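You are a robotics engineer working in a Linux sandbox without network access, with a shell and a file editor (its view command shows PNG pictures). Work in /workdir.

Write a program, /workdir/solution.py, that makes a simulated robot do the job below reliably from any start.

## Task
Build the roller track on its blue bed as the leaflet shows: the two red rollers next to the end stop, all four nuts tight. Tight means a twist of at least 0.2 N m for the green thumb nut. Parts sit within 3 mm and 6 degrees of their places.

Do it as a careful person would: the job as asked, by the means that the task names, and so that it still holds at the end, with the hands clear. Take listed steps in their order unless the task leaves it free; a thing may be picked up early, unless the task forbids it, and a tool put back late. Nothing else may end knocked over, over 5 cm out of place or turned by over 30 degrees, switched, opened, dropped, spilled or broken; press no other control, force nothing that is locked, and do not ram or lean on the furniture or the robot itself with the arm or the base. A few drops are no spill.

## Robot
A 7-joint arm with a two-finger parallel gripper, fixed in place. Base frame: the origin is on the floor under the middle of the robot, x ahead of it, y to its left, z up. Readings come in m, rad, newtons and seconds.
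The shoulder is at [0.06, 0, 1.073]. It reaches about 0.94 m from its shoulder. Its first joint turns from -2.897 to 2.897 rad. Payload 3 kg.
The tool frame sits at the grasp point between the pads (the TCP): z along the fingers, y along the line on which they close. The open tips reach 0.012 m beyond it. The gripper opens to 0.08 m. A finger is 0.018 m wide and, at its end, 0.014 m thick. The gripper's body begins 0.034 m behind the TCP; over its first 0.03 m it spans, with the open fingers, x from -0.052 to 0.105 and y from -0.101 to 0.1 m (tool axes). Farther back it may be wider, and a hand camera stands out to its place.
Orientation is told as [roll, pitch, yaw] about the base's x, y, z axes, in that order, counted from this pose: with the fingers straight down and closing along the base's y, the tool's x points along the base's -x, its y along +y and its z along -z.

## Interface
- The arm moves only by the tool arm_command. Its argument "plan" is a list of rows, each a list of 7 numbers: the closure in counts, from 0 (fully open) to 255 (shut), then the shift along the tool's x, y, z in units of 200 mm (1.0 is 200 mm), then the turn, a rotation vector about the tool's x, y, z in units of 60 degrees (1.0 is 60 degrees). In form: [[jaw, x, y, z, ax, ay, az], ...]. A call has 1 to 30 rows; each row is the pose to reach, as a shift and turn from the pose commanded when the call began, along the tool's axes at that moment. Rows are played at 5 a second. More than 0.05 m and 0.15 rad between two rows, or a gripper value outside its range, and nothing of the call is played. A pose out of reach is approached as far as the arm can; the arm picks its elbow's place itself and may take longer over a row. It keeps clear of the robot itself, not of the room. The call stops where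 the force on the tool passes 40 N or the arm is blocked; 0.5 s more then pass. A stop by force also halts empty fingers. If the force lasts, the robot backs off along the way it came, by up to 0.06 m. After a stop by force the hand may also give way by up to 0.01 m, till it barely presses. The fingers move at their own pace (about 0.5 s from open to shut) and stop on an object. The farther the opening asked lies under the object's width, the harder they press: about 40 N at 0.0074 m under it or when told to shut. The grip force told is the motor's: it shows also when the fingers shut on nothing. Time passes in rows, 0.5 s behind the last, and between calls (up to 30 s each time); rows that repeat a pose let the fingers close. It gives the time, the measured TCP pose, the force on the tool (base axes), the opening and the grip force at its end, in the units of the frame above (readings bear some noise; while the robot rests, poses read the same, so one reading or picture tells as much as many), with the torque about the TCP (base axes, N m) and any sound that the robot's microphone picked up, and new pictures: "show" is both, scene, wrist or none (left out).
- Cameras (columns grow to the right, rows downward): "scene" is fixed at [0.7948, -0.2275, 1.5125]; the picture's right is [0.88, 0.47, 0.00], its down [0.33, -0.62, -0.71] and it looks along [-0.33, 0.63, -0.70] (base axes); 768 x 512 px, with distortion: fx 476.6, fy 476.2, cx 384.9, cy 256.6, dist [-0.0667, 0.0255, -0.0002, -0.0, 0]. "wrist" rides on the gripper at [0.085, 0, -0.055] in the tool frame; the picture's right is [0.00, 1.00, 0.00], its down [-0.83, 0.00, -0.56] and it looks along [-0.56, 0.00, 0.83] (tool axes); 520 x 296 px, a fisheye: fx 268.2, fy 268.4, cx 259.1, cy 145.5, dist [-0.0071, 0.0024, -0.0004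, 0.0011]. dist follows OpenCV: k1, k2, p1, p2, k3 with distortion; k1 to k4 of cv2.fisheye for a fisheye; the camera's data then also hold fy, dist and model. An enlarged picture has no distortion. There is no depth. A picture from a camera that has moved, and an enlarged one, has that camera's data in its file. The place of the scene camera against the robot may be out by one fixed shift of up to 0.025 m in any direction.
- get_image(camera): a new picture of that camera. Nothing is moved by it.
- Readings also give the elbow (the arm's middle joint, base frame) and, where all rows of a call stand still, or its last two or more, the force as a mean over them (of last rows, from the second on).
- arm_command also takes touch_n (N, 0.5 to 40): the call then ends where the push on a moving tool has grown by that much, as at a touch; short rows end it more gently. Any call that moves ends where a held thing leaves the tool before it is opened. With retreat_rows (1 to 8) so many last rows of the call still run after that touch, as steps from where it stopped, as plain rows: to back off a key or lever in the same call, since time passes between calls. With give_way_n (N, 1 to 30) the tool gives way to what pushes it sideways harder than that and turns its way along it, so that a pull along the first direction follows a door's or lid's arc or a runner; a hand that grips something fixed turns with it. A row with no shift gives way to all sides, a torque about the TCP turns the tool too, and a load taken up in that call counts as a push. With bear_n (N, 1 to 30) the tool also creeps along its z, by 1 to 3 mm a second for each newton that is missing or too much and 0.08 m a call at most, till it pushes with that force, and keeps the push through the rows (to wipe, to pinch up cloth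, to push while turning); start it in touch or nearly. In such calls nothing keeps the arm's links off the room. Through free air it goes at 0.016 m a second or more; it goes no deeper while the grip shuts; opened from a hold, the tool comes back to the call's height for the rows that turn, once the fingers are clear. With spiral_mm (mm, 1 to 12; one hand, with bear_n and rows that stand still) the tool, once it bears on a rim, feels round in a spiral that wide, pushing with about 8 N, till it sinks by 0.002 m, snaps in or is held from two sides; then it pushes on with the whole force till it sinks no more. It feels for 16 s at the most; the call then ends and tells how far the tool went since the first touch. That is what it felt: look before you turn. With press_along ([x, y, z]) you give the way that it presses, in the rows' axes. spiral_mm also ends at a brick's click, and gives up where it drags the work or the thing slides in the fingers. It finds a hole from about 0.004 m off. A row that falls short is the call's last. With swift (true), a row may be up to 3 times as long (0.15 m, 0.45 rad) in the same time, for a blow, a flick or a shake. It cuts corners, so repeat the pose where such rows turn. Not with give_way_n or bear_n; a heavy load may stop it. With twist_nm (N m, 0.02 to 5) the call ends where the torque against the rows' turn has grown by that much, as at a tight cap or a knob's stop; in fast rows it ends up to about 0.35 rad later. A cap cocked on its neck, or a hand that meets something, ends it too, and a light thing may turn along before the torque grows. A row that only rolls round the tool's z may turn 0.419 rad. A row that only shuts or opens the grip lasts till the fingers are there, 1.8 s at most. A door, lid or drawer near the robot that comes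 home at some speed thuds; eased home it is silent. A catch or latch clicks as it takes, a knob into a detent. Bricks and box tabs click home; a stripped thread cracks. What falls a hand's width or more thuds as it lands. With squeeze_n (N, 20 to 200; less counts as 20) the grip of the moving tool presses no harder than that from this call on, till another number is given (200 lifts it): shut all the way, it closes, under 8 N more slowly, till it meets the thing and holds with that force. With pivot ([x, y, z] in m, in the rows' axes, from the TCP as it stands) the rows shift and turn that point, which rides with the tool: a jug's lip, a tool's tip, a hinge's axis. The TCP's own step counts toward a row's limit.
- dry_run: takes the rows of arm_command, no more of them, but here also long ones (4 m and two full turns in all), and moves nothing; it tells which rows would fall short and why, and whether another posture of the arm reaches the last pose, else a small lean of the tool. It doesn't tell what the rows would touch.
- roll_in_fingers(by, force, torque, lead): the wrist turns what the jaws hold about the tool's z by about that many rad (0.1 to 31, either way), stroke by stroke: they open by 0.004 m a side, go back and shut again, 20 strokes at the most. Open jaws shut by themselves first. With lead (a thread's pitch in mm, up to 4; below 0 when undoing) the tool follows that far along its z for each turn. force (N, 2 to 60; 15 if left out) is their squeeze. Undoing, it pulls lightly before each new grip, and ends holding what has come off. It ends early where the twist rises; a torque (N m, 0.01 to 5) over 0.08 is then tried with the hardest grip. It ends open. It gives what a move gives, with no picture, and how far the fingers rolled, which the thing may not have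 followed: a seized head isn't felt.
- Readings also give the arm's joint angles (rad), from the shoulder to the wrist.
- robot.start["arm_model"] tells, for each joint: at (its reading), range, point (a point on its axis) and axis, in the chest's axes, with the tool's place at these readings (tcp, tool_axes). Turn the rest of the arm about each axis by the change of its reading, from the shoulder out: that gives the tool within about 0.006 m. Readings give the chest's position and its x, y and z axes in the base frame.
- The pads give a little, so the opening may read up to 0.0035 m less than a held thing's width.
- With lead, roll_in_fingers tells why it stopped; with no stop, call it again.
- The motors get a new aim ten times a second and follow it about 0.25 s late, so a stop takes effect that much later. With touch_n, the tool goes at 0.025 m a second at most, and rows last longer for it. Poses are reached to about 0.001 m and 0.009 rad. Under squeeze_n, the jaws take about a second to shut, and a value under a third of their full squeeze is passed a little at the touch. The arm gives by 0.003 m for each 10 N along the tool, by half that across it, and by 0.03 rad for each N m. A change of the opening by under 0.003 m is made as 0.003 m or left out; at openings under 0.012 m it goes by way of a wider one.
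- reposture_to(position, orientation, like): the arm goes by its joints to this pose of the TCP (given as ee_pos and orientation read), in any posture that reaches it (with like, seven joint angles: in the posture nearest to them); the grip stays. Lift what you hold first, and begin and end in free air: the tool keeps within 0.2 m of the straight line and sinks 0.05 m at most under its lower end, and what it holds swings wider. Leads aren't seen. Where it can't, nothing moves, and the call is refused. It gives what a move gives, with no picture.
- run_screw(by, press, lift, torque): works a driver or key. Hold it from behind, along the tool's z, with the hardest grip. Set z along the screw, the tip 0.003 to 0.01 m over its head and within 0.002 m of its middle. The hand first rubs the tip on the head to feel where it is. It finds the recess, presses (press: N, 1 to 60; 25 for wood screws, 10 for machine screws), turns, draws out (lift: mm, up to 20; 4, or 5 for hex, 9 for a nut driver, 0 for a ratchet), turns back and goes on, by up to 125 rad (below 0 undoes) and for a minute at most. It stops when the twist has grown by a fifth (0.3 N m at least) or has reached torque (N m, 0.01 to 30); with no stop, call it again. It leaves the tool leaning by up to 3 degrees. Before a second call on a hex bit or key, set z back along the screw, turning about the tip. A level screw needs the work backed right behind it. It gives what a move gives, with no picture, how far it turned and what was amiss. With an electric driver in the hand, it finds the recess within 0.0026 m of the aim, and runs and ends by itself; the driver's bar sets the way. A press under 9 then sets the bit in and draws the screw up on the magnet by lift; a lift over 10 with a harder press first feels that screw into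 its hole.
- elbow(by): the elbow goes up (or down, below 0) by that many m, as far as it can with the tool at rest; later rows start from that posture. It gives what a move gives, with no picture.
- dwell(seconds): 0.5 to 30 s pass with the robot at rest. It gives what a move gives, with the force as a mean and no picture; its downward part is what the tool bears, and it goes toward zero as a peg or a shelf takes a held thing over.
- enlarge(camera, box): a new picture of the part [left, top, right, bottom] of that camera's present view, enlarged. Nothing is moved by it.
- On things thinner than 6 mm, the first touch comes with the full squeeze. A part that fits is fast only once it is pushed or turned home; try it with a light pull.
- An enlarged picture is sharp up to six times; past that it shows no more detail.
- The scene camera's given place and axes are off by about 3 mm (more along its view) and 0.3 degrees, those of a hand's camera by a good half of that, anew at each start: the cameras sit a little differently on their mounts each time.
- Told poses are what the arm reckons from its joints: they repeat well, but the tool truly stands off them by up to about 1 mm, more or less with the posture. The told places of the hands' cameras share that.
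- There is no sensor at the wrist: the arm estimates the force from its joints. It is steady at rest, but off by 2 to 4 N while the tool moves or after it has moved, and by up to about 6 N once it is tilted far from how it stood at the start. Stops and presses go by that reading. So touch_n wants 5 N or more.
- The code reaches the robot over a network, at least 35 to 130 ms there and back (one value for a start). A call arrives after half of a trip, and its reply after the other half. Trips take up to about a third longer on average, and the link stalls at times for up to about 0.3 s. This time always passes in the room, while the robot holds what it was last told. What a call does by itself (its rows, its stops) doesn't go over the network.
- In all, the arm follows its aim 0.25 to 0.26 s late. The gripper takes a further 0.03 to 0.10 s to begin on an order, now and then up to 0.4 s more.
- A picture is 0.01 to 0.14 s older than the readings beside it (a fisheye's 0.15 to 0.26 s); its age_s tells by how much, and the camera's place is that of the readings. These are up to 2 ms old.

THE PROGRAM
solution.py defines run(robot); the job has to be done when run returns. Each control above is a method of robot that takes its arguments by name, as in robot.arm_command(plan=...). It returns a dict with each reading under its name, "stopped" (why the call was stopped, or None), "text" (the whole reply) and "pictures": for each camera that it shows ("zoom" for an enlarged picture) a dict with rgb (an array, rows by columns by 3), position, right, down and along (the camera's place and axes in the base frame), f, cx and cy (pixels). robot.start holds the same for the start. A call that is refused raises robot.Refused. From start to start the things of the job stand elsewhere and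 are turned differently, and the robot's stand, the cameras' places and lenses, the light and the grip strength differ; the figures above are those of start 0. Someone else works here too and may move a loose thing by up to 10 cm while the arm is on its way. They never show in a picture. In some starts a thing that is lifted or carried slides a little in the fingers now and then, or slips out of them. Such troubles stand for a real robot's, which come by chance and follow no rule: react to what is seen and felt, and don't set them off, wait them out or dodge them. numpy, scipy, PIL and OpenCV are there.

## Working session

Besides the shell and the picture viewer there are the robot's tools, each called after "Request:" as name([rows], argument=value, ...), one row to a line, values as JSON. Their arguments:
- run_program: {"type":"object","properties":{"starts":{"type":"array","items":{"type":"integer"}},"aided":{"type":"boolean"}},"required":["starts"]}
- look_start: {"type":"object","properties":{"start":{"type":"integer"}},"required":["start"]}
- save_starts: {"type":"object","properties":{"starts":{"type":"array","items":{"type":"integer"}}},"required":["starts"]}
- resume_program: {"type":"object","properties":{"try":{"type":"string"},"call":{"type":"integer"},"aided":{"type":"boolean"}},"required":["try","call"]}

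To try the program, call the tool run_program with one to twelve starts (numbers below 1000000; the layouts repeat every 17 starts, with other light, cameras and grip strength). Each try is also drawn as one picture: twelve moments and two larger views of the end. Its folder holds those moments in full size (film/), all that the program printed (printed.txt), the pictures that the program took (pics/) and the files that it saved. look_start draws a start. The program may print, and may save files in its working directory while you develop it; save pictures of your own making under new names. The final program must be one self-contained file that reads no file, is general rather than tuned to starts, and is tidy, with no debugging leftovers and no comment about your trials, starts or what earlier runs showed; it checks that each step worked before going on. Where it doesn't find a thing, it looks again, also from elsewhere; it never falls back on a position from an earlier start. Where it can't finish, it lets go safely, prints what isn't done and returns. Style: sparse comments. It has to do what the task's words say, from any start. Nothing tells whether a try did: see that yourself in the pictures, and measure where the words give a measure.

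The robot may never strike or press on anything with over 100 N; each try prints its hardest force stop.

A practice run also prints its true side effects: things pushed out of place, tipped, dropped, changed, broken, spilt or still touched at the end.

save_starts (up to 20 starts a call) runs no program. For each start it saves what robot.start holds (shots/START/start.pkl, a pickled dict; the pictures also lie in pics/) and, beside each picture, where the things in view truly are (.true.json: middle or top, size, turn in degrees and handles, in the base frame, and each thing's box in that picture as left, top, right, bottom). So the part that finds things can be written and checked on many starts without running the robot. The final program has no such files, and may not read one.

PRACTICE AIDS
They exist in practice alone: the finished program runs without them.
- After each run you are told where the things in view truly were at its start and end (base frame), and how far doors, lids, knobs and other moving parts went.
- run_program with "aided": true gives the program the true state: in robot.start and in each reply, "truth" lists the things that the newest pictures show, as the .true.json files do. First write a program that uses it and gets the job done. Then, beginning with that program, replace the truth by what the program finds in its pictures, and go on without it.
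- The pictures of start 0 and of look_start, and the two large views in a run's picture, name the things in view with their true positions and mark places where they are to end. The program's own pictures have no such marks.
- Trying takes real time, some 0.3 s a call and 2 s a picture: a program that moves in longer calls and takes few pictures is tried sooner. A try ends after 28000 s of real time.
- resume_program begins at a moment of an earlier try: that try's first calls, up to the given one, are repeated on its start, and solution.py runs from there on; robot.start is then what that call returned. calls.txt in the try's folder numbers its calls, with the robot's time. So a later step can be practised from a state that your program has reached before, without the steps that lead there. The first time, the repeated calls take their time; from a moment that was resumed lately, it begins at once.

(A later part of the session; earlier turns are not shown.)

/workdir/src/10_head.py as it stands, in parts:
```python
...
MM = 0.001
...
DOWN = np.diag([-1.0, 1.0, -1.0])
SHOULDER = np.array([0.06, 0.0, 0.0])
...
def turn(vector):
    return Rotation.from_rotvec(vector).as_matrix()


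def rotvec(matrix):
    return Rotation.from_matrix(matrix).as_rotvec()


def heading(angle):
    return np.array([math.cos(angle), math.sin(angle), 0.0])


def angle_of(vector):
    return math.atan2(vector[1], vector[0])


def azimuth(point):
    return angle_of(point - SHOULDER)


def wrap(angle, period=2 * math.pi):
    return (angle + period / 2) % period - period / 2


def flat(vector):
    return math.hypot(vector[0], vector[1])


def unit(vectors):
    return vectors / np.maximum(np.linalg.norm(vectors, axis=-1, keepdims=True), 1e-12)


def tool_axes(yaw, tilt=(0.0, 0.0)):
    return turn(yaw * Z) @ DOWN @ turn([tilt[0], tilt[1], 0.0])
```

View /workdir/tmp/a.png

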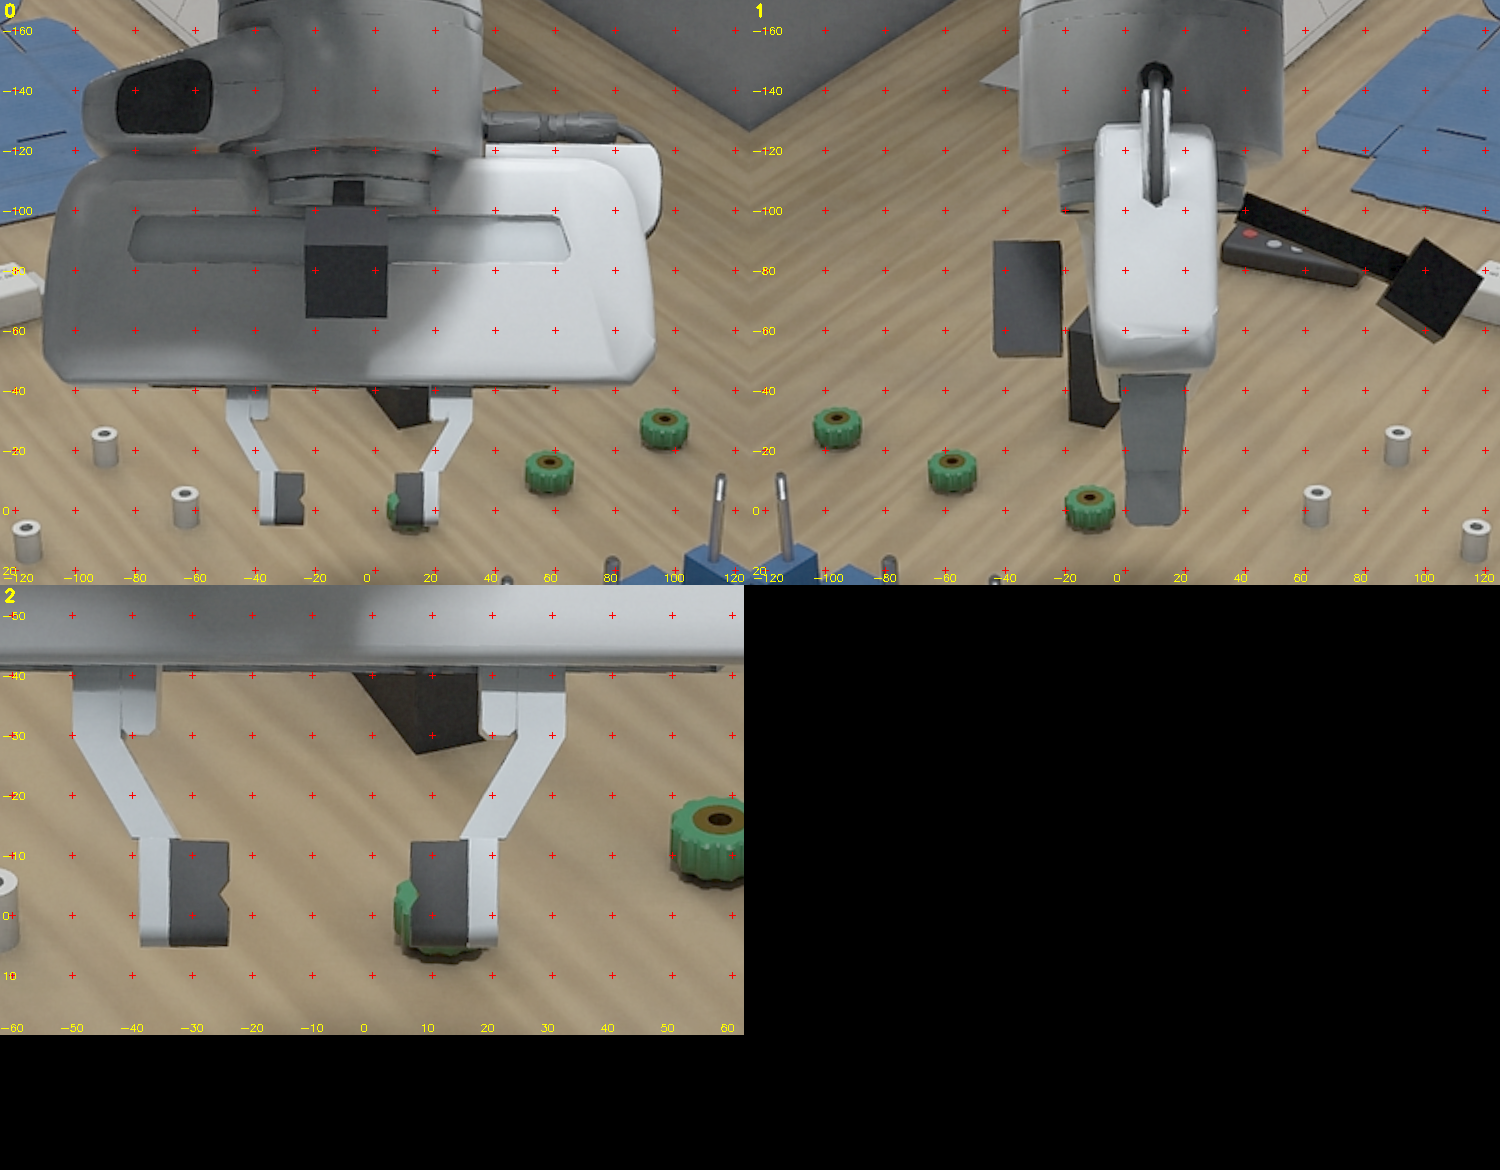

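```bash
cd /workdir; ls; cat src/10_head.py; cat dev/lib0.py; cat dev/vis0.py
```

```text
dev
pics
runs
shots
solution.py
src
start0
tmp
"""Builds the roller track: rollers, keeper bars, spacers, guide rails, nuts, end stop."""
import math
from dataclasses import dataclass, field

import cv2
import numpy as np
from scipy.ndimage import gaussian_filter1d
from scipy.optimize import least_squares
from scipy.spatial.transform import Rotation

MM = 0.001
X, Y, Z = np.eye(3)
DOWN = np.diag([-1.0, 1.0, -1.0])
SHOULDER = np.array([0.06, 0.0, 0.0])
NOMINAL_BENCH = 0.74


def turn(vector):
    return Rotation.from_rotvec(vector).as_matrix()


def rotvec(matrix):
    return Rotation.from_matrix(matrix).as_rotvec()


def heading(angle):
    return np.array([math.cos(angle), math.sin(angle), 0.0])


def angle_of(vector):
    return math.atan2(vector[1], vector[0])


def azimuth(point):
    return angle_of(point - SHOULDER)


def wrap(angle, period=2 * math.pi):
    return (angle + period / 2) % period - period / 2


def flat(vector):
    return math.hypot(vector[0], vector[1])


def unit(vectors):
    return vectors / np.maximum(np.linalg.norm(vectors, axis=-1, keepdims=True), 1e-12)


def tool_axes(yaw, tilt=(0.0, 0.0)):
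    return turn(yaw * Z) @ DOWN @ turn([tilt[0], tilt[1], 0.0])

import math, pickle
import numpy as np, cv2
from scipy.spatial.transform import Rotation as Rot, Slerp
R0=np.diag([-1.,1.,-1.])
def rot(yaw,pitch=0.,roll=0.):
    return Rot.from_euler('z',yaw).as_matrix()@Rot.from_euler('xy',[roll,pitch]).as_matrix()@R0
class Arm:
    def __init__(s,robot):
        s.r=robot; s.jaw=0; s.log=[]; s.take(robot.start)
    def take(s,rep):
        s.rep=rep
        if 'ee_pos' in rep:
            s.p=np.array(rep['ee_pos']); s.R=Rot.from_euler('xyz',rep['orientation']).as_matrix()@R0
        return rep
    def row(s,p,R,jaw):
        return [jaw,*(s.R.T@(p-s.p)/0.2),*(Rot.from_matrix(s.R.T@R).as_rotvec()/(math.pi/3))]
    def go(s,p,R=None,opening=None,step=0.045,hold=0,**kw):
        p=np.array(p,float); R=s.R if R is None else R
        if opening is not None: s.jaw=float(np.clip(255*(1-opening/0.08),0,255))
        rv=Rot.from_matrix(s.R.T@R).as_rotvec()
        n=max(1,math.ceil(max(np.linalg.norm(p-s.p)/step,np.linalg.norm(rv)/0.14)))
        rows=[s.row(s.p+(p-s.p)*k/n,s.R@Rot.from_rotvec(rv*k/n).as_matrix(),s.jaw) for k in range(1,n+1)]
        rows+= [rows[-1]]*hold
        rep=s.take(s.r.arm_command(plan=[[float(v) for v in r] for r in rows],**kw))
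        e=s.p-p; er=Rot.from_matrix(s.R@R.T).as_rotvec()
        say('go',np.round(p,4),'err mm',np.round(e*1e3,1),'mrad',np.round(er*1e3,1),'F',rep['ft_force'],'T',rep['ft_torque'],'op',rep['opening'],rep['grip_force'],rep['stopped'],'t',rep['time'])
        return rep
    def pic(s,cam='wrist',box=None):
        r=s.r.get_image(camera=cam) if box is None else s.r.enlarge(camera=cam,box=[int(b) for b in box])
        p=r['pictures'][cam if box is None else 'zoom']
        s.log.append(dict(p,ee=s.p.copy(),R=s.R.copy(),cam=cam,box=box,q=s.rep.get('joint angles'),opening=s.rep.get('opening')))
        s.last=r
        return p
    def save(s):
        pickle.dump(s.log,open('log.pkl','wb'))
def proj(c,X):
    X=np.atleast_2d(X)-c['position']
    x,y,z=X@c['right'],X@c['down'],X@c['along']
    a,b=x/z,y/z
    if c.get('model')=='fisheye':
        r=np.hypot(x,y); t=np.arctan2(r,z); k=c['dist']
        td=t*(1+k[0]*t**2+k[1]*t**4+k[2]*t**6+k[3]*t**8)
        a,b=x*td/np.maximum(r,1e-9),y*td/np.maximum(r,1e-9)
    elif c.get('model')=='radial':
        k=c['dist']; r2=a*a+b*b; g=1+k[0]*r2+k[1]*r2**2+k[4]*r2**3
        a,b=a*g+2*k[2]*a*b+k[3]*(r2+2*a*a),b*g+k[2]*(r2+2*b*b)+2*k[3]*a*b
    return np.c_[c['f']*a+c['cx'],c.get('fy',c['f'])*b+c['cy']]
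def truth(robot,name):
    return [t for t in robot.start['truth']['things'] if name in t['name']] if isinstance(robot.start['truth'],dict) else [t for t in robot.start['truth'] if name in t['name']]

LOG=open('log.txt','w')
def say(*a): print(*a,file=LOG,flush=True)
def zoom(a,X,half,cam='wrist'):
    c=dict(a.r.start['pictures'][cam])
    if cam=='wrist':
        R0_=Rot.from_euler('xyz',a.r.start['orientation']).as_matrix()@R0
        T=a.R@R0_.T
        c['position']=a.p+T@(c['position']-np.array(a.r.start['ee_pos']))
        for k in ('right','down','along'): c[k]=T@c[k]
    u,v=proj(c,X)[0]; H,W=c['rgb'].shape[:2]
    u=np.clip(u,half,W-half); v=np.clip(v,half,H-half)
    p=a.pic(cam,[u-half,v-half,u+half,v+half]); a.log[-1]['X']=np.array(X)
    return p
import numpy as np, cv2, pickle, math
from scipy.spatial.transform import Rotation as Rot
from scipy.optimize import least_squares
from scipy.ndimage import map_coordinates, gaussian_filter1d
def axes(c):
    M=np.c_[c['right'],c['down'],c['along']]
    U,_,V=np.linalg.svd(M); return U@V
def corrected(c,k):
    c=dict(c); M=axes(c)
    c['position']=c['position']+M@k[:3]; M=M@Rot.from_rotvec(k[3:6]).as_matrix()
    c['right'],c['down'],c['along']=M.T
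    return c
exec(open('dev/lib0.py').read().split('def proj')[1].join(['def proj','']).split('def truth')[0])
def feat(c):
    if 'lab' not in c:
        im=np.sqrt(cv2.GaussianBlur(c['rgb'].astype(np.float32),(0,0),0.8)+4)
        c['lab']=im
    return c['lab']
def sample(im,P):
    return cv2.remap(im,P[...,0].astype(np.float32),P[...,1].astype(np.float32),cv2.INTER_LINEAR,borderMode=cv2.BORDER_REPLICATE)
def edges(c,X,T,rng,w=None):
    p=proj(c,X); t=proj(c,X+1e-4*T)-p; t/=np.linalg.norm(t,axis=1)[:,None]; n=np.c_[t[:,1],-t[:,0]]
    s=np.arange(-rng,rng+.01,0.5)
    pr=sum(sample(feat(c),p[:,None]+s[None,:,None]*n[:,None]+o*t[:,None]) for o in (-1.5,0,1.5))/3
    d=gaussian_filter1d(pr,1.5,axis=1,order=1)
    g=np.linalg.norm(d,axis=2) if w is None else np.abs(d@w)
    i=np.clip(g.argmax(1),1,len(s)-2); r=np.arange(len(i))
    a,b,e=g[r,i-1],g[r,i],g[r,i+1]
    o=s[i]+0.5*np.clip(0.5*(a-e)/np.minimum(a-2*b+e,-1e-9),-1,1)
    return p+o[:,None]*n,n,b
def circle(C,r,n=40):
    a=np.arange(n)*2*np.pi/n
    return C+r*np.c_[np.cos(a),np.sin(a),0*a],np.c_[-np.sin(a),np.cos(a),0*a]
```

View /workdir/start0/pics/000_scene.png

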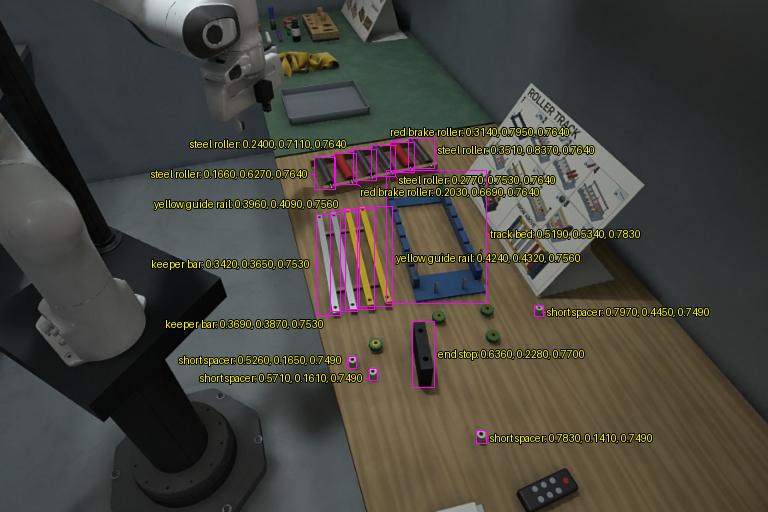

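```bash
cd /workdir; python3 -c "
import json,glob
for s in (7,1):
  for f in sorted(glob.glob(f'shots/{s}/pics/*.true.json')+glob.glob(f'shots/{s}/*.true.json')):
    t=json.load(open(f)); print(f)
    T=t['things'] if isinstance(t,dict) else t
    for x in T: print('  ',{k:v for k,v in x.items() if k not in('box',)})
" | cut -c1-220 | head -50; ls runs; cat dev/geo2.py | head -80
```

```text
shots/7/pics/000_scene.true.json
   {'name': 'track bed', 'centre': [0.399, 0.538, 0.783], 'size': [0.343, 0.15, 0.087], 'yaw': -44.0, 'tilt': 0, 'foot_top_z': [0.74, 0.827]}
   {'name': 'steel roller', 'centre': [0.0, 0.63, 0.764], 'size': [0.028, 0.028, 0.152], 'yaw': -145.0, 'tilt': 90, 'foot_top_z': [0.747, 0.78]}
   {'name': 'steel roller', 'centre': [0.229, 0.791, 0.764], 'size': [0.028, 0.028, 0.152], 'yaw': -145.0, 'tilt': 90, 'foot_top_z': [0.747, 0.78]}
   {'name': 'steel roller', 'centre': [0.092, 0.695, 0.764], 'size': [0.028, 0.028, 0.152], 'yaw': -145.0, 'tilt': 90, 'foot_top_z': [0.747, 0.78]}
   {'name': 'steel roller', 'centre': [0.138, 0.727, 0.764], 'size': [0.028, 0.028, 0.152], 'yaw': -145.0, 'tilt': 90, 'foot_top_z': [0.747, 0.78]}
   {'name': 'red brake roller', 'centre': [0.046, 0.663, 0.764], 'size': [0.028, 0.028, 0.152], 'yaw': -145.0, 'tilt': 90, 'foot_top_z': [0.747, 0.78]}
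   {'name': 'red brake roller', 'centre': [0.183, 0.759, 0.764], 'size': [0.028, 0.028, 0.152], 'yaw': -145.0, 'tilt': 90, 'foot_top_z': [0.747, 0.78]}
   {'name': 'keeper bar', 'centre': [0.206, 0.398, 0.753], 'size': [0.31, 0.014, 0.006], 'yaw': -45.0, 'tilt': 0, 'foot_top_z': [0.75, 0.756]}
   {'name': 'yellow guide rail', 'centre': [0.256, 0.447, 0.756], 'size': [0.31, 0.014, 0.012], 'yaw': -45.0, 'tilt': 0, 'foot_top_z': [0.75, 0.762]}
   {'name': 'keeper bar', 'centre': [0.231, 0.422, 0.753], 'size': [0.31, 0.014, 0.006], 'yaw': -45.0, 'tilt': 0, 'foot_top_z': [0.75, 0.756]}
   {'name': 'yellow guide rail', 'centre': [0.281, 0.472, 0.756], 'size': [0.31, 0.014, 0.012], 'yaw': -45.0, 'tilt': 0, 'foot_top_z': [0.75, 0.762]}
   {'name': 'short spacer', 'centre': [0.486, 0.265, 0.749], 'size': [0.014, 0.014, 0.018], 'yaw': -107.0, 'tilt': 0, 'foot_top_z': [0.74, 0.758]}
   {'name': 'short spacer', 'centre': [0.688, 0.423, 0.749], 'size': [0.014, 0.014, 0.018], 'yaw': 108.0, 'tilt': 0, 'foot_top_z': [0.74, 0.758]}
   {'name': 'short spacer', 'centre': [0.474, 0.317, 0.749], 'size': [0.014, 0.014, 0.018], 'yaw': 95.0, 'tilt': 0, 'foot_top_z': [0.74, 0.758]}
   {'name': 'short spacer', 'centre': [0.629, 0.3, 0.749], 'size': [0.014, 0.014, 0.018], 'yaw': -13.0, 'tilt': 0, 'foot_top_z': [0.74, 0.758]}
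   {'name': 'end stop', 'centre': [0.684, 0.224, 0.77], 'size': [0.022, 0.1, 0.06], 'yaw': 177.0, 'tilt': 0, 'foot_top_z': [0.74, 0.8]}
shots/7/pics/000_wrist.true.json
   {'name': 'track bed', 'centre': [0.399, 0.538, 0.783], 'size': [0.343, 0.15, 0.087], 'yaw': -44.0, 'tilt': 0, 'foot_top_z': [0.74, 0.827]}
   {'name': 'steel roller', 'centre': [0.0, 0.63, 0.764], 'size': [0.028, 0.028, 0.152], 'yaw': -145.0, 'tilt': 90, 'foot_top_z': [0.747, 0.78]}
   {'name': 'steel roller', 'centre': [0.229, 0.791, 0.764], 'size': [0.028, 0.028, 0.152], 'yaw': -145.0, 'tilt': 90, 'foot_top_z': [0.747, 0.78]}
   {'name': 'steel roller', 'centre': [0.092, 0.695, 0.764], 'size': [0.028, 0.028, 0.152], 'yaw': -145.0, 'tilt': 90, 'foot_top_z': [0.747, 0.78]}
   {'name': 'steel roller', 'centre': [0.138, 0.727, 0.764], 'size': [0.028, 0.028, 0.152], 'yaw': -145.0, 'tilt': 90, 'foot_top_z': [0.747, 0.78]}
   {'name': 'red brake roller', 'centre': [0.046, 0.663, 0.764], 'size': [0.028, 0.028, 0.152], 'yaw': -145.0, 'tilt': 90, 'foot_top_z': [0.747, 0.78]}
   {'name': 'red brake roller', 'centre': [0.183, 0.759, 0.764], 'size': [0.028, 0.028, 0.152], 'yaw': -145.0, 'tilt': 90, 'foot_top_z': [0.747, 0.78]}
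   {'name': 'keeper bar', 'centre': [0.206, 0.398, 0.753], 'size': [0.31, 0.014, 0.006], 'yaw': -45.0, 'tilt': 0, 'foot_top_z': [0.75, 0.756]}
   {'name': 'yellow guide rail', 'centre': [0.256, 0.447, 0.756], 'size': [0.31, 0.014, 0.012], 'yaw': -45.0, 'tilt': 0, 'foot_top_z': [0.75, 0.762]}
   {'name': 'keeper bar', 'centre': [0.231, 0.422, 0.753], 'size': [0.31, 0.014, 0.006], 'yaw': -45.0, 'tilt': 0, 'foot_top_z': [0.75, 0.756]}
   {'name': 'yellow guide rail', 'centre': [0.281, 0.472, 0.756], 'size': [0.31, 0.014, 0.012], 'yaw': -45.0, 'tilt': 0, 'foot_top_z': [0.75, 0.762]}
   {'name': 'short spacer', 'centre': [0.486, 0.265, 0.749], 'size': [0.014, 0.014, 0.018], 'yaw': -107.0, 'tilt': 0, 'foot_top_z': [0.74, 0.758]}
   {'name': 'short spacer', 'centre': [0.688, 0.423, 0.749], 'size': [0.014, 0.014, 0.018], 'yaw': 108.0, 'tilt': 0, 'foot_top_z': [0.74, 0.758]}
   {'name': 'short spacer', 'centre': [0.474, 0.317, 0.749], 'size': [0.014, 0.014, 0.018], 'yaw': 95.0, 'tilt': 0, 'foot_top_z': [0.74, 0.758]}
   {'name': 'short spacer', 'centre': [0.629, 0.3, 0.749], 'size': [0.014, 0.014, 0.018], 'yaw': -13.0, 'tilt': 0, 'foot_top_z': [0.74, 0.758]}
   {'name': 'end stop', 'centre': [0.684, 0.224, 0.77], 'size': [0.022, 0.1, 0.06], 'yaw': 177.0, 'tilt': 0, 'foot_top_z': [0.74, 0.8]}
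shots/1/pics/000_scene.true.json
   {'name': 'track bed', 'centre': [0.481, 0.545, 0.783], 'size': [0.343, 0.15, 0.087], 'yaw': -42.0, 'tilt': 0, 'foot_top_z': [0.74, 0.827]}
   {'name': 'steel roller', 'centre': [0.117, 0.6, 0.764], 'size': [0.028, 0.028, 0.152], 'yaw': -134.0, 'tilt': 90, 'foot_top_z': [0.747, 0.78]}
   {'name': 'steel roller', 'centre': [0.311, 0.802, 0.764], 'size': [0.028, 0.028, 0.152], 'yaw': -134.0, 'tilt': 90, 'foot_top_z': [0.747, 0.78]}
   {'name': 'steel roller', 'centre': [0.195, 0.681, 0.764], 'size': [0.028, 0.028, 0.152], 'yaw': -134.0, 'tilt': 90, 'foot_top_z': [0.747, 0.78]}
   {'name': 'steel roller', 'centre': [0.234, 0.721, 0.764], 'size': [0.028, 0.028, 0.152], 'yaw': -134.0, 'tilt': 90, 'foot_top_z': [0.747, 0.78]}
   {'name': 'red brake roller', 'centre': [0.156, 0.64, 0.764], 'size': [0.028, 0.028, 0.152], 'yaw': -134.0, 'tilt': 90, 'foot_top_z': [0.747, 0.78]}
   {'name': 'red brake roller', 'centre': [0.273, 0.761, 0.764], 'size': [0.028, 0.028, 0.152], 'yaw': -134.0, 'tilt': 90, 'foot_top_z': [0.747, 0.78]}
   {'name': 'keeper bar', 'centre': [0.319, 0.399, 0.753], 'size': [0.31, 0.014, 0.006], 'yaw': -44.0, 'tilt': 0, 'foot_top_z': [0.75, 0.756]}
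   {'name': 'yellow guide rail', 'centre': [0.367, 0.45, 0.756], 'size': [0.31, 0.014, 0.012], 'yaw': -44.0, 'tilt': 0, 'foot_top_z': [0.75, 0.762]}
   {'name': 'keeper bar', 'centre': [0.343, 0.424, 0.753], 'size': [0.31, 0.014, 0.006], 'yaw': -44.0, 'tilt': 0, 'foot_top_z': [0.75, 0.756]}
   {'name': 'yellow guide rail', 'centre': [0.392, 0.476, 0.756], 'size': [0.31, 0.014, 0.012], 'yaw': -44.0, 'tilt': 0, 'foot_top_z': [0.75, 0.762]}
   {'name': 'short spacer', 'centre': [0.675, 0.191, 0.749], 'size': [0.014, 0.014, 0.018], 'yaw': 76.0, 'tilt': 0, 'foot_top_z': [0.74, 0.758]}
   {'name': 'short spacer', 'centre': [0.76, 0.371, 0.749], 'size': [0.014, 0.014, 0.018], 'yaw': 67.0, 'tilt': 0, 'foot_top_z': [0.74, 0.758]}
   {'name': 'short spacer', 'centre': [0.628, 0.291, 0.749], 'size': [0.014, 0.014, 0.018], 'yaw': 110.0, 'tilt': 0, 'foot_top_z': [0.74, 0.758]}
   {'name': 'short spacer', 'centre': [0.779, 0.114, 0.749], 'size': [0.014, 0.014, 0.018], 'yaw': -143.0, 'tilt': 0, 'foot_top_z': [0.74, 0.758]}
002_start3
003_start3
004_start3
005_start3
006_start7
007_start7
008_start107
008_start125
008_start144
008_start163
008_start17
008_start35
008_start53
008_start71
008_start89
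009_start4
exec(open('dev/geo.py').read().split("if __name__")[0])
P0=dict(x=399.57,y=538.39,yaw=-43.95,z=740.4,x0=-171.5,x1=138.5,yi=61,yo=75,top=38,pl=6,py=75,a0=-170,a1=-140,b0=108,b1=171.5)
names=list(P0)
def boxes(g):
    return np.array([[[g['x0'],g['yi'],g['pl']],[g['x1'],g['yo'],g['top']]],[[g['x0'],-g['yo'],g['pl']],[g['x1'],-g['yi'],g['top']]],
      [[g['a0'],-g['py'],0],[g['a1'],g['py'],g['pl']]],[[g['b0'],-g['py'],0],[g['b1'],g['py'],g['pl']]]])
def samples(B,B0):
    X=[];T=[]
    for (lo,hi),(l0,h0) in zip(B,B0):
        for ax in range(3):
            n=max(1,int((h0[ax]-l0[ax])/1.5)); t=(np.arange(n)+.5)/n
            o=[i for i in range(3) if i!=ax]
            for a in (lo,hi):
                for b in (lo,hi):
                    p=np.zeros((n,3)); p[:,ax]=lo[ax]+t*(hi[ax]-lo[ax]); p[:,o[0]]=a[o[0]]; p[:,o[1]]=b[o[1]]
                    X.append(p); T.append(np.tile(np.eye(3)[ax],(n,1)))
    return np.vstack(X),np.vstack(T)
def hits(o,D,B):
    with np.errstate(all='ignore'):
        t0=(B[None,:,0]-o)/D[:,None]; t1=(B[None,:,1]-o)/D[:,None]
    return (np.minimum(t0,t1).max(2)<np.maximum(t0,t1).min(2)).any(1)
def pose(g): return (g['x']/1e3,g['y']/1e3,math.radians(g['yaw']),g['z']/1e3)
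def measure(c,g,rng):
    B=boxes(g); X,T=samples(B,boxes(P0)); ps=pose(g)
    Rz=Rot.from_euler('z',ps[2]).as_matrix(); o=Rz.T@(c['position']-[ps[0],ps[1],ps[3]])*1e3
    D=X-o; N=np.cross(D,T); N/=np.linalg.norm(N,axis=1)[:,None]
    m=(hits(o,D+0.05*N,B)!=hits(o,D-0.05*N,B))&(hits(o,D+2*N,B)!=hits(o,D-2*N,B))
    slot=np.abs((X[:,0]+131.5+23)%46-23)<7
    m&=~(slot&(X[:,2]>30))&(X[:,2]>1)
    p=proj(c,Bf(X,ps)); H,W=c['rgb'].shape[:2]; m&=(p[:,0]>8)&(p[:,0]<W-8)&(p[:,1]>8)&(p[:,1]<H-8)&((Bf(X,ps)-c['position'])@c['along']>0.02)
    if not m.any(): print("none",c["X"],p.min(0),p.max(0)); m[0]=True
    c['lab']=cv2.GaussianBlur(c['rgb'].astype(np.float32),(0,0),0.6)
    e,n,s=edges(c,Bf(X[m],ps),T[m]@Rz.T,rng,np.array([-1.,0,1]))
    k=s>1.0
    return np.flatnonzero(m)[k],e[k],n[k]
def fit(cs,g,free,rngs=(8,4,3)):
    g=dict(g); g0=dict(g)
    for rng in rngs:
        M=[measure(c,g,rng) for c in cs]
        def res(x):
            h=dict(g,**dict(zip(free,x))); X=Bf(samples(boxes(h),boxes(P0))[0],pose(h))
            return np.concatenate([(x-[g0[f] for f in free])*0.1]+[((proj(c,X[i])-e)*n).sum(1)*np.linalg.norm(X[i]-c['position'],axis=1)/c['f']*1e3 for c,(i,e,n) in zip(cs,M)])
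        s=least_squares(res,[g[f] for f in free],loss='cauchy',f_scale=0.3); g.update(zip(free,s.x))
    return g,np.median(np.abs(s.fun)),len(s.fun)
if __name__=='__main__':
    cs=[c for c in L if c['tag']=='bed']
    g,r,n=fit(cs,P0,[f for f in names if f not in('z','b1')])
    print({k:round(float(v),2) for k,v in g.items()},r,n)
    for i,c in enumerate(L):
        if c['tag'] in('bed','wide','widez'):
            h,r,n=fit([c],g,['x','y','yaw'],(4,3)); Xc=np.linalg.solve(Rot.from_euler('z',pose(g)[2]).as_matrix(),c.get('X',np.array([.399,.538,0]))-[.399,.538,0])*1e3
            print(i,c['tag'],np.round((Bf(Xc,pose(h))-Bf(Xc,pose(g)))[:2]*1e3,2),round(math.radians(h['yaw']-g['yaw'])*1e3,1),round(r,2),n)
    for X0,r,idx in [] and (((-158,-67,87),2,(18,19,20)),((-158,67,87),2,(21,22)),((125,67,87),2,(23,24)),((125,-67,87),2,(25,26,27)),((156,30,32),3,(28,29,30)),((156,-30,32),3,(25,26,29,30))):
        for c in L: c.pop('lab',None)
        best=None
        gr=np.mgrid[-3:3.1:.4,-2:2.1:.4,-5:5.1:.4].reshape(3,-1).T+X0; sc=0
        for i in idx:
            c=L[i]; im=feat(c); G=np.sqrt((cv2.Sobel(im,cv2.CV_32F,1,0)**2+cv2.Sobel(im,cv2.CV_32F,0,1)**2).sum(2))
            Xs=gr[:,None]+circle(np.zeros(3),r,24)[0][None]
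            sc=sc+np.sqrt(sample(G,proj(c,Bf(Xs,pose(g)).reshape(-1,3)).reshape(len(gr),-1,2))).sum(1)
        x=np.r_[gr[sc.argmax()],r]
        for it in range(3):
            E=[edges(L[i],Bf(circle(x[:3],x[3])[0],pose(g)),circle(x[:3],1)[1]@Rot.from_euler('z',pose(g)[2]).as_matrix().T,3) for i in idx]
            s=least_squares(lambda x:np.concatenate([((proj(L[i],Bf(circle(x[:3],x[3])[0],pose(g)))-e[0])*e[1]).sum(1) for i,e in zip(idx,E)]),x,loss='cauchy',f_scale=.6); x=s.x
        print(np.round(x,2),np.median(np.abs(s.fun)).round(2))
```

```bash
cd /workdir; cat > src/20_arm.py <<'EOF'

# ---------------------------------------------------------------- arm

class Trouble(Exception):
    """A step did not work out; the caller may look again and retry."""


YAW_RANGE = (-1.85, 3.4)
ROW_STEP, ROW_TURN = 0.045, 0.14


def split_axes(axes):
    """The tool's lean from the vertical, as a rotation vector, and its yaw."""
    hinge = np.cross(-Z, axes[:, 2])
    lean = unit(hinge) * math.atan2(np.linalg.norm(hinge), -axes[2, 2])
    return lean, angle_of(-(turn(-lean) @ axes)[:, 0])


def wrist_yaw(pos, axes):
    middle = sum(YAW_RANGE) / 2
    return middle + wrap(split_axes(axes)[1] - azimuth(pos) - middle)


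def spare_reach(pos, axes):
    """How much farther the wrist could stretch at this pose of the tool."""
    along = axes[:, 2]
    outward = heading(azimuth(pos - 0.207 * along))
    wrist = pos - 0.207 * along - 0.088 * unit(outward - (outward @ along) * along)
    return 0.719 - np.linalg.norm(wrist - SHOULDER)


def reachable(pos, axes, margin=0.008):
    return (spare_reach(pos, axes) >= margin and flat(pos - SHOULDER) > 0.3
            and YAW_RANGE[0] <= wrist_yaw(pos, axes) <= YAW_RANGE[1])


def straight(start, end, step=ROW_STEP, turn_step=ROW_TURN):
    shift, spin = end[0] - start[0], rotvec(start[1].T @ end[1])
    count = max(1, math.ceil(max(np.linalg.norm(shift) / step, np.linalg.norm(spin) / turn_step)))
    return [(start[0] + shift * k / count, start[1] @ turn(spin * k / count)) for k in range(1, count + 1)]


def swing(start, end):
    """Poses along an arc round the shoulder, with the wrist turning inside its range."""
    def polar(pos, axes):
        lean = turn(-azimuth(pos) * Z) @ split_axes(axes)[0]
        return np.array([flat(pos - SHOULDER), azimuth(pos), pos[2], wrist_yaw(pos, axes), lean[0], lean[1]])

    def pose(radius, bearing, height, yaw, *lean):
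        pos = SHOULDER * [1, 1, 0] + radius * heading(bearing) + height * Z
        return pos, turn(bearing * Z) @ turn([*lean, 0.0]) @ tool_axes(yaw)

    first, last = polar(*start), polar(*end)
    change = last - first
    length = math.hypot(change[0], change[1] * max(first[0], last[0]), change[2])
    spin = math.hypot(change[1] + change[3], flat(change[4:]) + abs(change[1]) * max(flat(first[4:]), flat(last[4:])))
    count = max(1, math.ceil(max(length / ROW_STEP, spin / ROW_TURN)))
    return [pose(*(first + change * k / count)) for k in range(1, count + 1)]


class Arm:
    """Moves in the base frame. Rows count from the commanded pose, so that is tracked."""

    def __init__(self, robot):
        self.robot = robot
        self.jaw = 0.0
        self.read(robot.start)
        self.aim = self.pos, self.axes

    def read(self, reply):
        self.reply = reply
        self.pos = np.array(reply["ee_pos"], float)
        self.axes = Rotation.from_euler("xyz", reply["orientation"]).as_matrix() @ DOWN
        self.opening = float(reply["opening"])
        self.force = np.array(reply["ft_force"], float)
        return reply

    def call(self, name, **arguments):
        try:
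            return self.read(getattr(self.robot, name)(**arguments))
        except self.robot.Refused as refusal:
            raise Trouble(f"{name} was refused: {refusal}") from refusal

    def play(self, poses, **options):
        """Runs through the poses; returns why the arm stopped, or None."""
        while poses:
            origin, axes = self.aim
            rows = []
            for pos, target in poses[:30]:
                spin = rotvec(axes.T @ target)
                rows.append([self.jaw, *(axes.T @ (pos - origin) / 0.2), *(spin * 3 / math.pi)])
                if np.linalg.norm(spin) > 2.8:
                    break
            reply = self.call("arm_command", plan=np.array(rows, float).tolist(), **options)
            if reply["stopped"]:
                self.aim = self.pos, self.axes
                return reply["stopped"]
            self.aim, poses = poses[len(rows) - 1], poses[len(rows):]
        return None

    def free(self, poses, settle=3):
        """A move through free air. At rest there, the readings correct the tracked aim."""
        stopped = self.play(poses + poses[-1:] * settle)
        if stopped:
            raise Trouble(f"the arm was stopped: {stopped}")
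        if settle:
            shift, spin = self.pos - self.aim[0], rotvec(self.axes @ self.aim[1].T)
            if np.linalg.norm(shift) > 1.1 * MM or np.linalg.norm(spin) > 0.01:
                self.aim = self.pos, self.axes

    def move(self, pos, axes=None, settle=3, step=ROW_STEP, turn_step=ROW_TURN):
        end = np.asarray(pos, float), self.aim[1] if axes is None else axes
        self.free(straight(self.aim, end, step, turn_step), settle)

    def shift(self, offset, settle=3, step=ROW_STEP):
        self.move(self.aim[0] + offset, settle=settle, step=step)

    def trim(self, pos, axes, tries=3):
        """Repeats a short move until the tool reads as near to the pose as its steps allow."""
        for _ in range(tries):
            shift, spin = pos - self.pos, rotvec(axes @ self.axes.T)
            if np.linalg.norm(shift) < 0.75 * MM and np.linalg.norm(spin) < 0.0065:
                return
            self.aim = self.pos, self.axes
            self.move(pos, axes)

    def travel(self, pos, axes, height, settle=3):
        """Up to the given height, across and down to the pose."""
        def raised(pose):
            return np.array([pose[0][0], pose[0][1], max(pose[0][2], height)]), pose[1]

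        start, end = self.aim, (np.asarray(pos, float), axes)
        poses = straight(start, raised(start)) + swing(raised(start), raised(end)) + straight(raised(end), end)
        self.free(poses, settle)

    def touch(self, offset, force=6.0, step=0.004):
        """Moves by the offset until something is touched; returns whether it was."""
        end = self.aim[0] + offset, self.aim[1]
        return bool(self.play(straight(self.aim, end, step) + [end], touch_n=force))

    def set_opening(self, opening, **options):
        self.jaw = float(np.clip(255 * (1 - opening / 0.08), 0, 255))
        self.play([self.aim] * 3, **options)
        return self.opening
EOF
sed -i 's/^SHOULDER = .*/SHOULDER = np.array([0.06, 0.0, 1.073])/' src/10_head.py
cat > build.sh <<'EOF'
#!/bin/bash
# usage: build.sh [dev tails...]
cd /workdir; cat src/*.py "$@" > solution.py; python3 -m py_compile solution.py && wc -l solution.py
EOF
chmod +x build.sh
cat > dev/logarm.py <<'EOF'

# ---- dev logging
import pickle
LOG = open('log.txt', 'w')
def say(*a): print(*a, file=LOG, flush=True)
_call = Arm.call
NCALL = [0]
def _logged(self, name, **arguments):
    r = _call(self, name, **arguments)
    NCALL[0] += 1
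    opts = {k: v for k, v in arguments.items() if k != 'plan'}
    say(f"  [{name[:4]} n{len(arguments.get('plan', []))} {opts or ''}] t{r['time']:.0f} p", np.round(self.pos * 1e3, 1), 'F', np.round(self.force, 1), 'T', np.round(r['ft_torque'], 2), 'op', round(self.opening * 1e3, 1), r['grip_force'], r['stopped'] or '')
    extra = [l for l in r['text'].split('\n') if not l.startswith(('time', 'ee_pos', 'orientation', 'ft_', 'opening', 'grip_force', 'joint angles', 'elbow', 'chest'))]
    if extra: say('     |', ' | '.join(extra)[:420])
    return r
Arm.call = _logged
EOF
cat > dev/m1.py <<'EOF'

def things(reply, name): return [t for t in reply['truth'] if name in t['name']]
def run(robot):
    a = Arm(robot); B = 0.74; H = B + 0.17
    T = robot.start
    bed = things(T, 'bed')[0]; yaw = math.radians(bed['yaw']); Rb = turn(yaw * Z)
    o = np.array([*bed['centre'][:2], B]) - Rb @ [0.0162, 0, 0]
    def bp(x, y, z): return o + Rb @ np.array([x, y, z]) * MM
    def ax(p, y, period=math.pi):
        return min((tool_axes(y + k * period) for k in range(4)), key=lambda R: abs(wrist_yaw(p, R) - 0.78))
    def snap(tag):
        r = robot.get_image(camera='wrist'); say(tag, [(t['name'][:6], t['centre'], t['yaw'], t['tilt']) for t in r['truth'] if tag.split()[0] in t['name']]); return r
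    def pick(p, R, op):
        a.jaw = 255 * (1 - op / 0.08)
        a.travel(p + 0.03 * Z, R, H); a.trim(p + 0.03 * Z, R); a.move(p, step=0.01); a.set_opening(0.0); a.shift(0.03 * Z, step=0.01)
    def insert(p, R, top, name):
        h = np.array([p[0], p[1], top + 0.004])
        a.travel(h, R, H); a.trim(h, R); snap(name + ' hover')
        t = a.touch(p - h - 0.003 * Z)
        say('touch', t, 'dz', (a.pos[2] - p[2]) * 1e3)
        if a.pos[2] > p[2] + 0.004:
            a.play([a.aim] * 3, bear_n=8, spiral_mm=4); a.aim = a.pos, a.axes
            t = a.touch((p[2] - a.pos[2] - 0.003) * Z); say('touch', t, 'dz', (a.pos[2] - p[2]) * 1e3)
    def byr(L): return sorted(L, key=lambda t: flat(np.array(t['centre']) - SHOULDER))
    for t, x in zip(byr(things(T, 'steel'))[:3] + byr(things(T, 'red'))[:1], (-115, -69, -23, 23)):
        say('== roller', x)
        p = np.array(t['centre']) + 0.004 * Z
        pick(p, ax(p, math.radians(t['yaw']) + math.pi / 2), 0.04)
        q = bp(x, 0, 38); R = ax(q, yaw + math.pi / 2)
        insert(q, R, q[2] + 0.008, 'roller'); a.set_opening(0.032); a.shift(0.03 * Z, step=0.01); snap('roller done')
    def bars(name, z, th):
        for t, y in zip(byr(things(T, name)), (68, -68)):
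            say('==', name, y)
            p = np.array(t['centre']) + (0.012 - th / 2 - 0.0005) * Z
            pick(p, ax(p, math.radians(t['yaw'])), 0.026)
            q = bp(0, y, z + 11.5); R = ax(q, yaw)
            insert(q, R, B + 0.087 + 0.0115, name); a.set_opening(0.02); a.shift(0.05 * Z, step=0.01); snap(name + ' done')
    bars('keeper', 38, 0.006)
    studs = [(142, 68), (-142, 68), (142, -68), (-142, -68)]
    for t, (x, y) in zip(byr(things(T, 'spacer')), studs):
        say('== spacer', x, y)
        p = np.array(t['centre']) + 0.007 * Z
        pick(p, ax(p, yaw + math.pi / 2), 0.03)
        q = bp(x, y, 60); R = ax(q, yaw + math.pi / 2)
        insert(q, R, B + 0.087 + 0.016, 'spacer'); a.set_opening(0.022); a.shift(0.05 * Z, step=0.01); snap('spacer done')
    bars('rail', 62, 0.012)
    p = np.array([0.55, 0.3, 0.95]); a.travel(p, tool_axes(0.5), H)
    r = snap('nut')
    for t, (x, y) in zip(byr(things(r, 'nut'))[:2], studs):
        say('== nut', x, y)
        p = np.array(t['centre']) + 0.007 * Z
        pick(p, ax(p, yaw + math.pi / 2), 0.04)
        q = bp(x, y, 87 + 14); R = ax(q, yaw + math.pi / 2)
        h = q + 0.004 * Z
        a.travel(h, R, H); a.trim(h, R); snap('nut hover')
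        a.touch(-0.015 * Z); say('dz', (a.pos[2] - q[2]) * 1e3); snap('nut touch')
        for k in range(5):
            r = a.call('roll_in_fingers', by=20, lead=1, torque=0.35); a.aim = a.pos, a.axes
            say(r['text']); snap('nut rolled')
        a.set_opening(0.04); a.shift(0.05 * Z, step=0.01); snap('nut done')
EOF
./build.sh dev/logarm.py dev/m1.py
```

```text
272 solution.py
```

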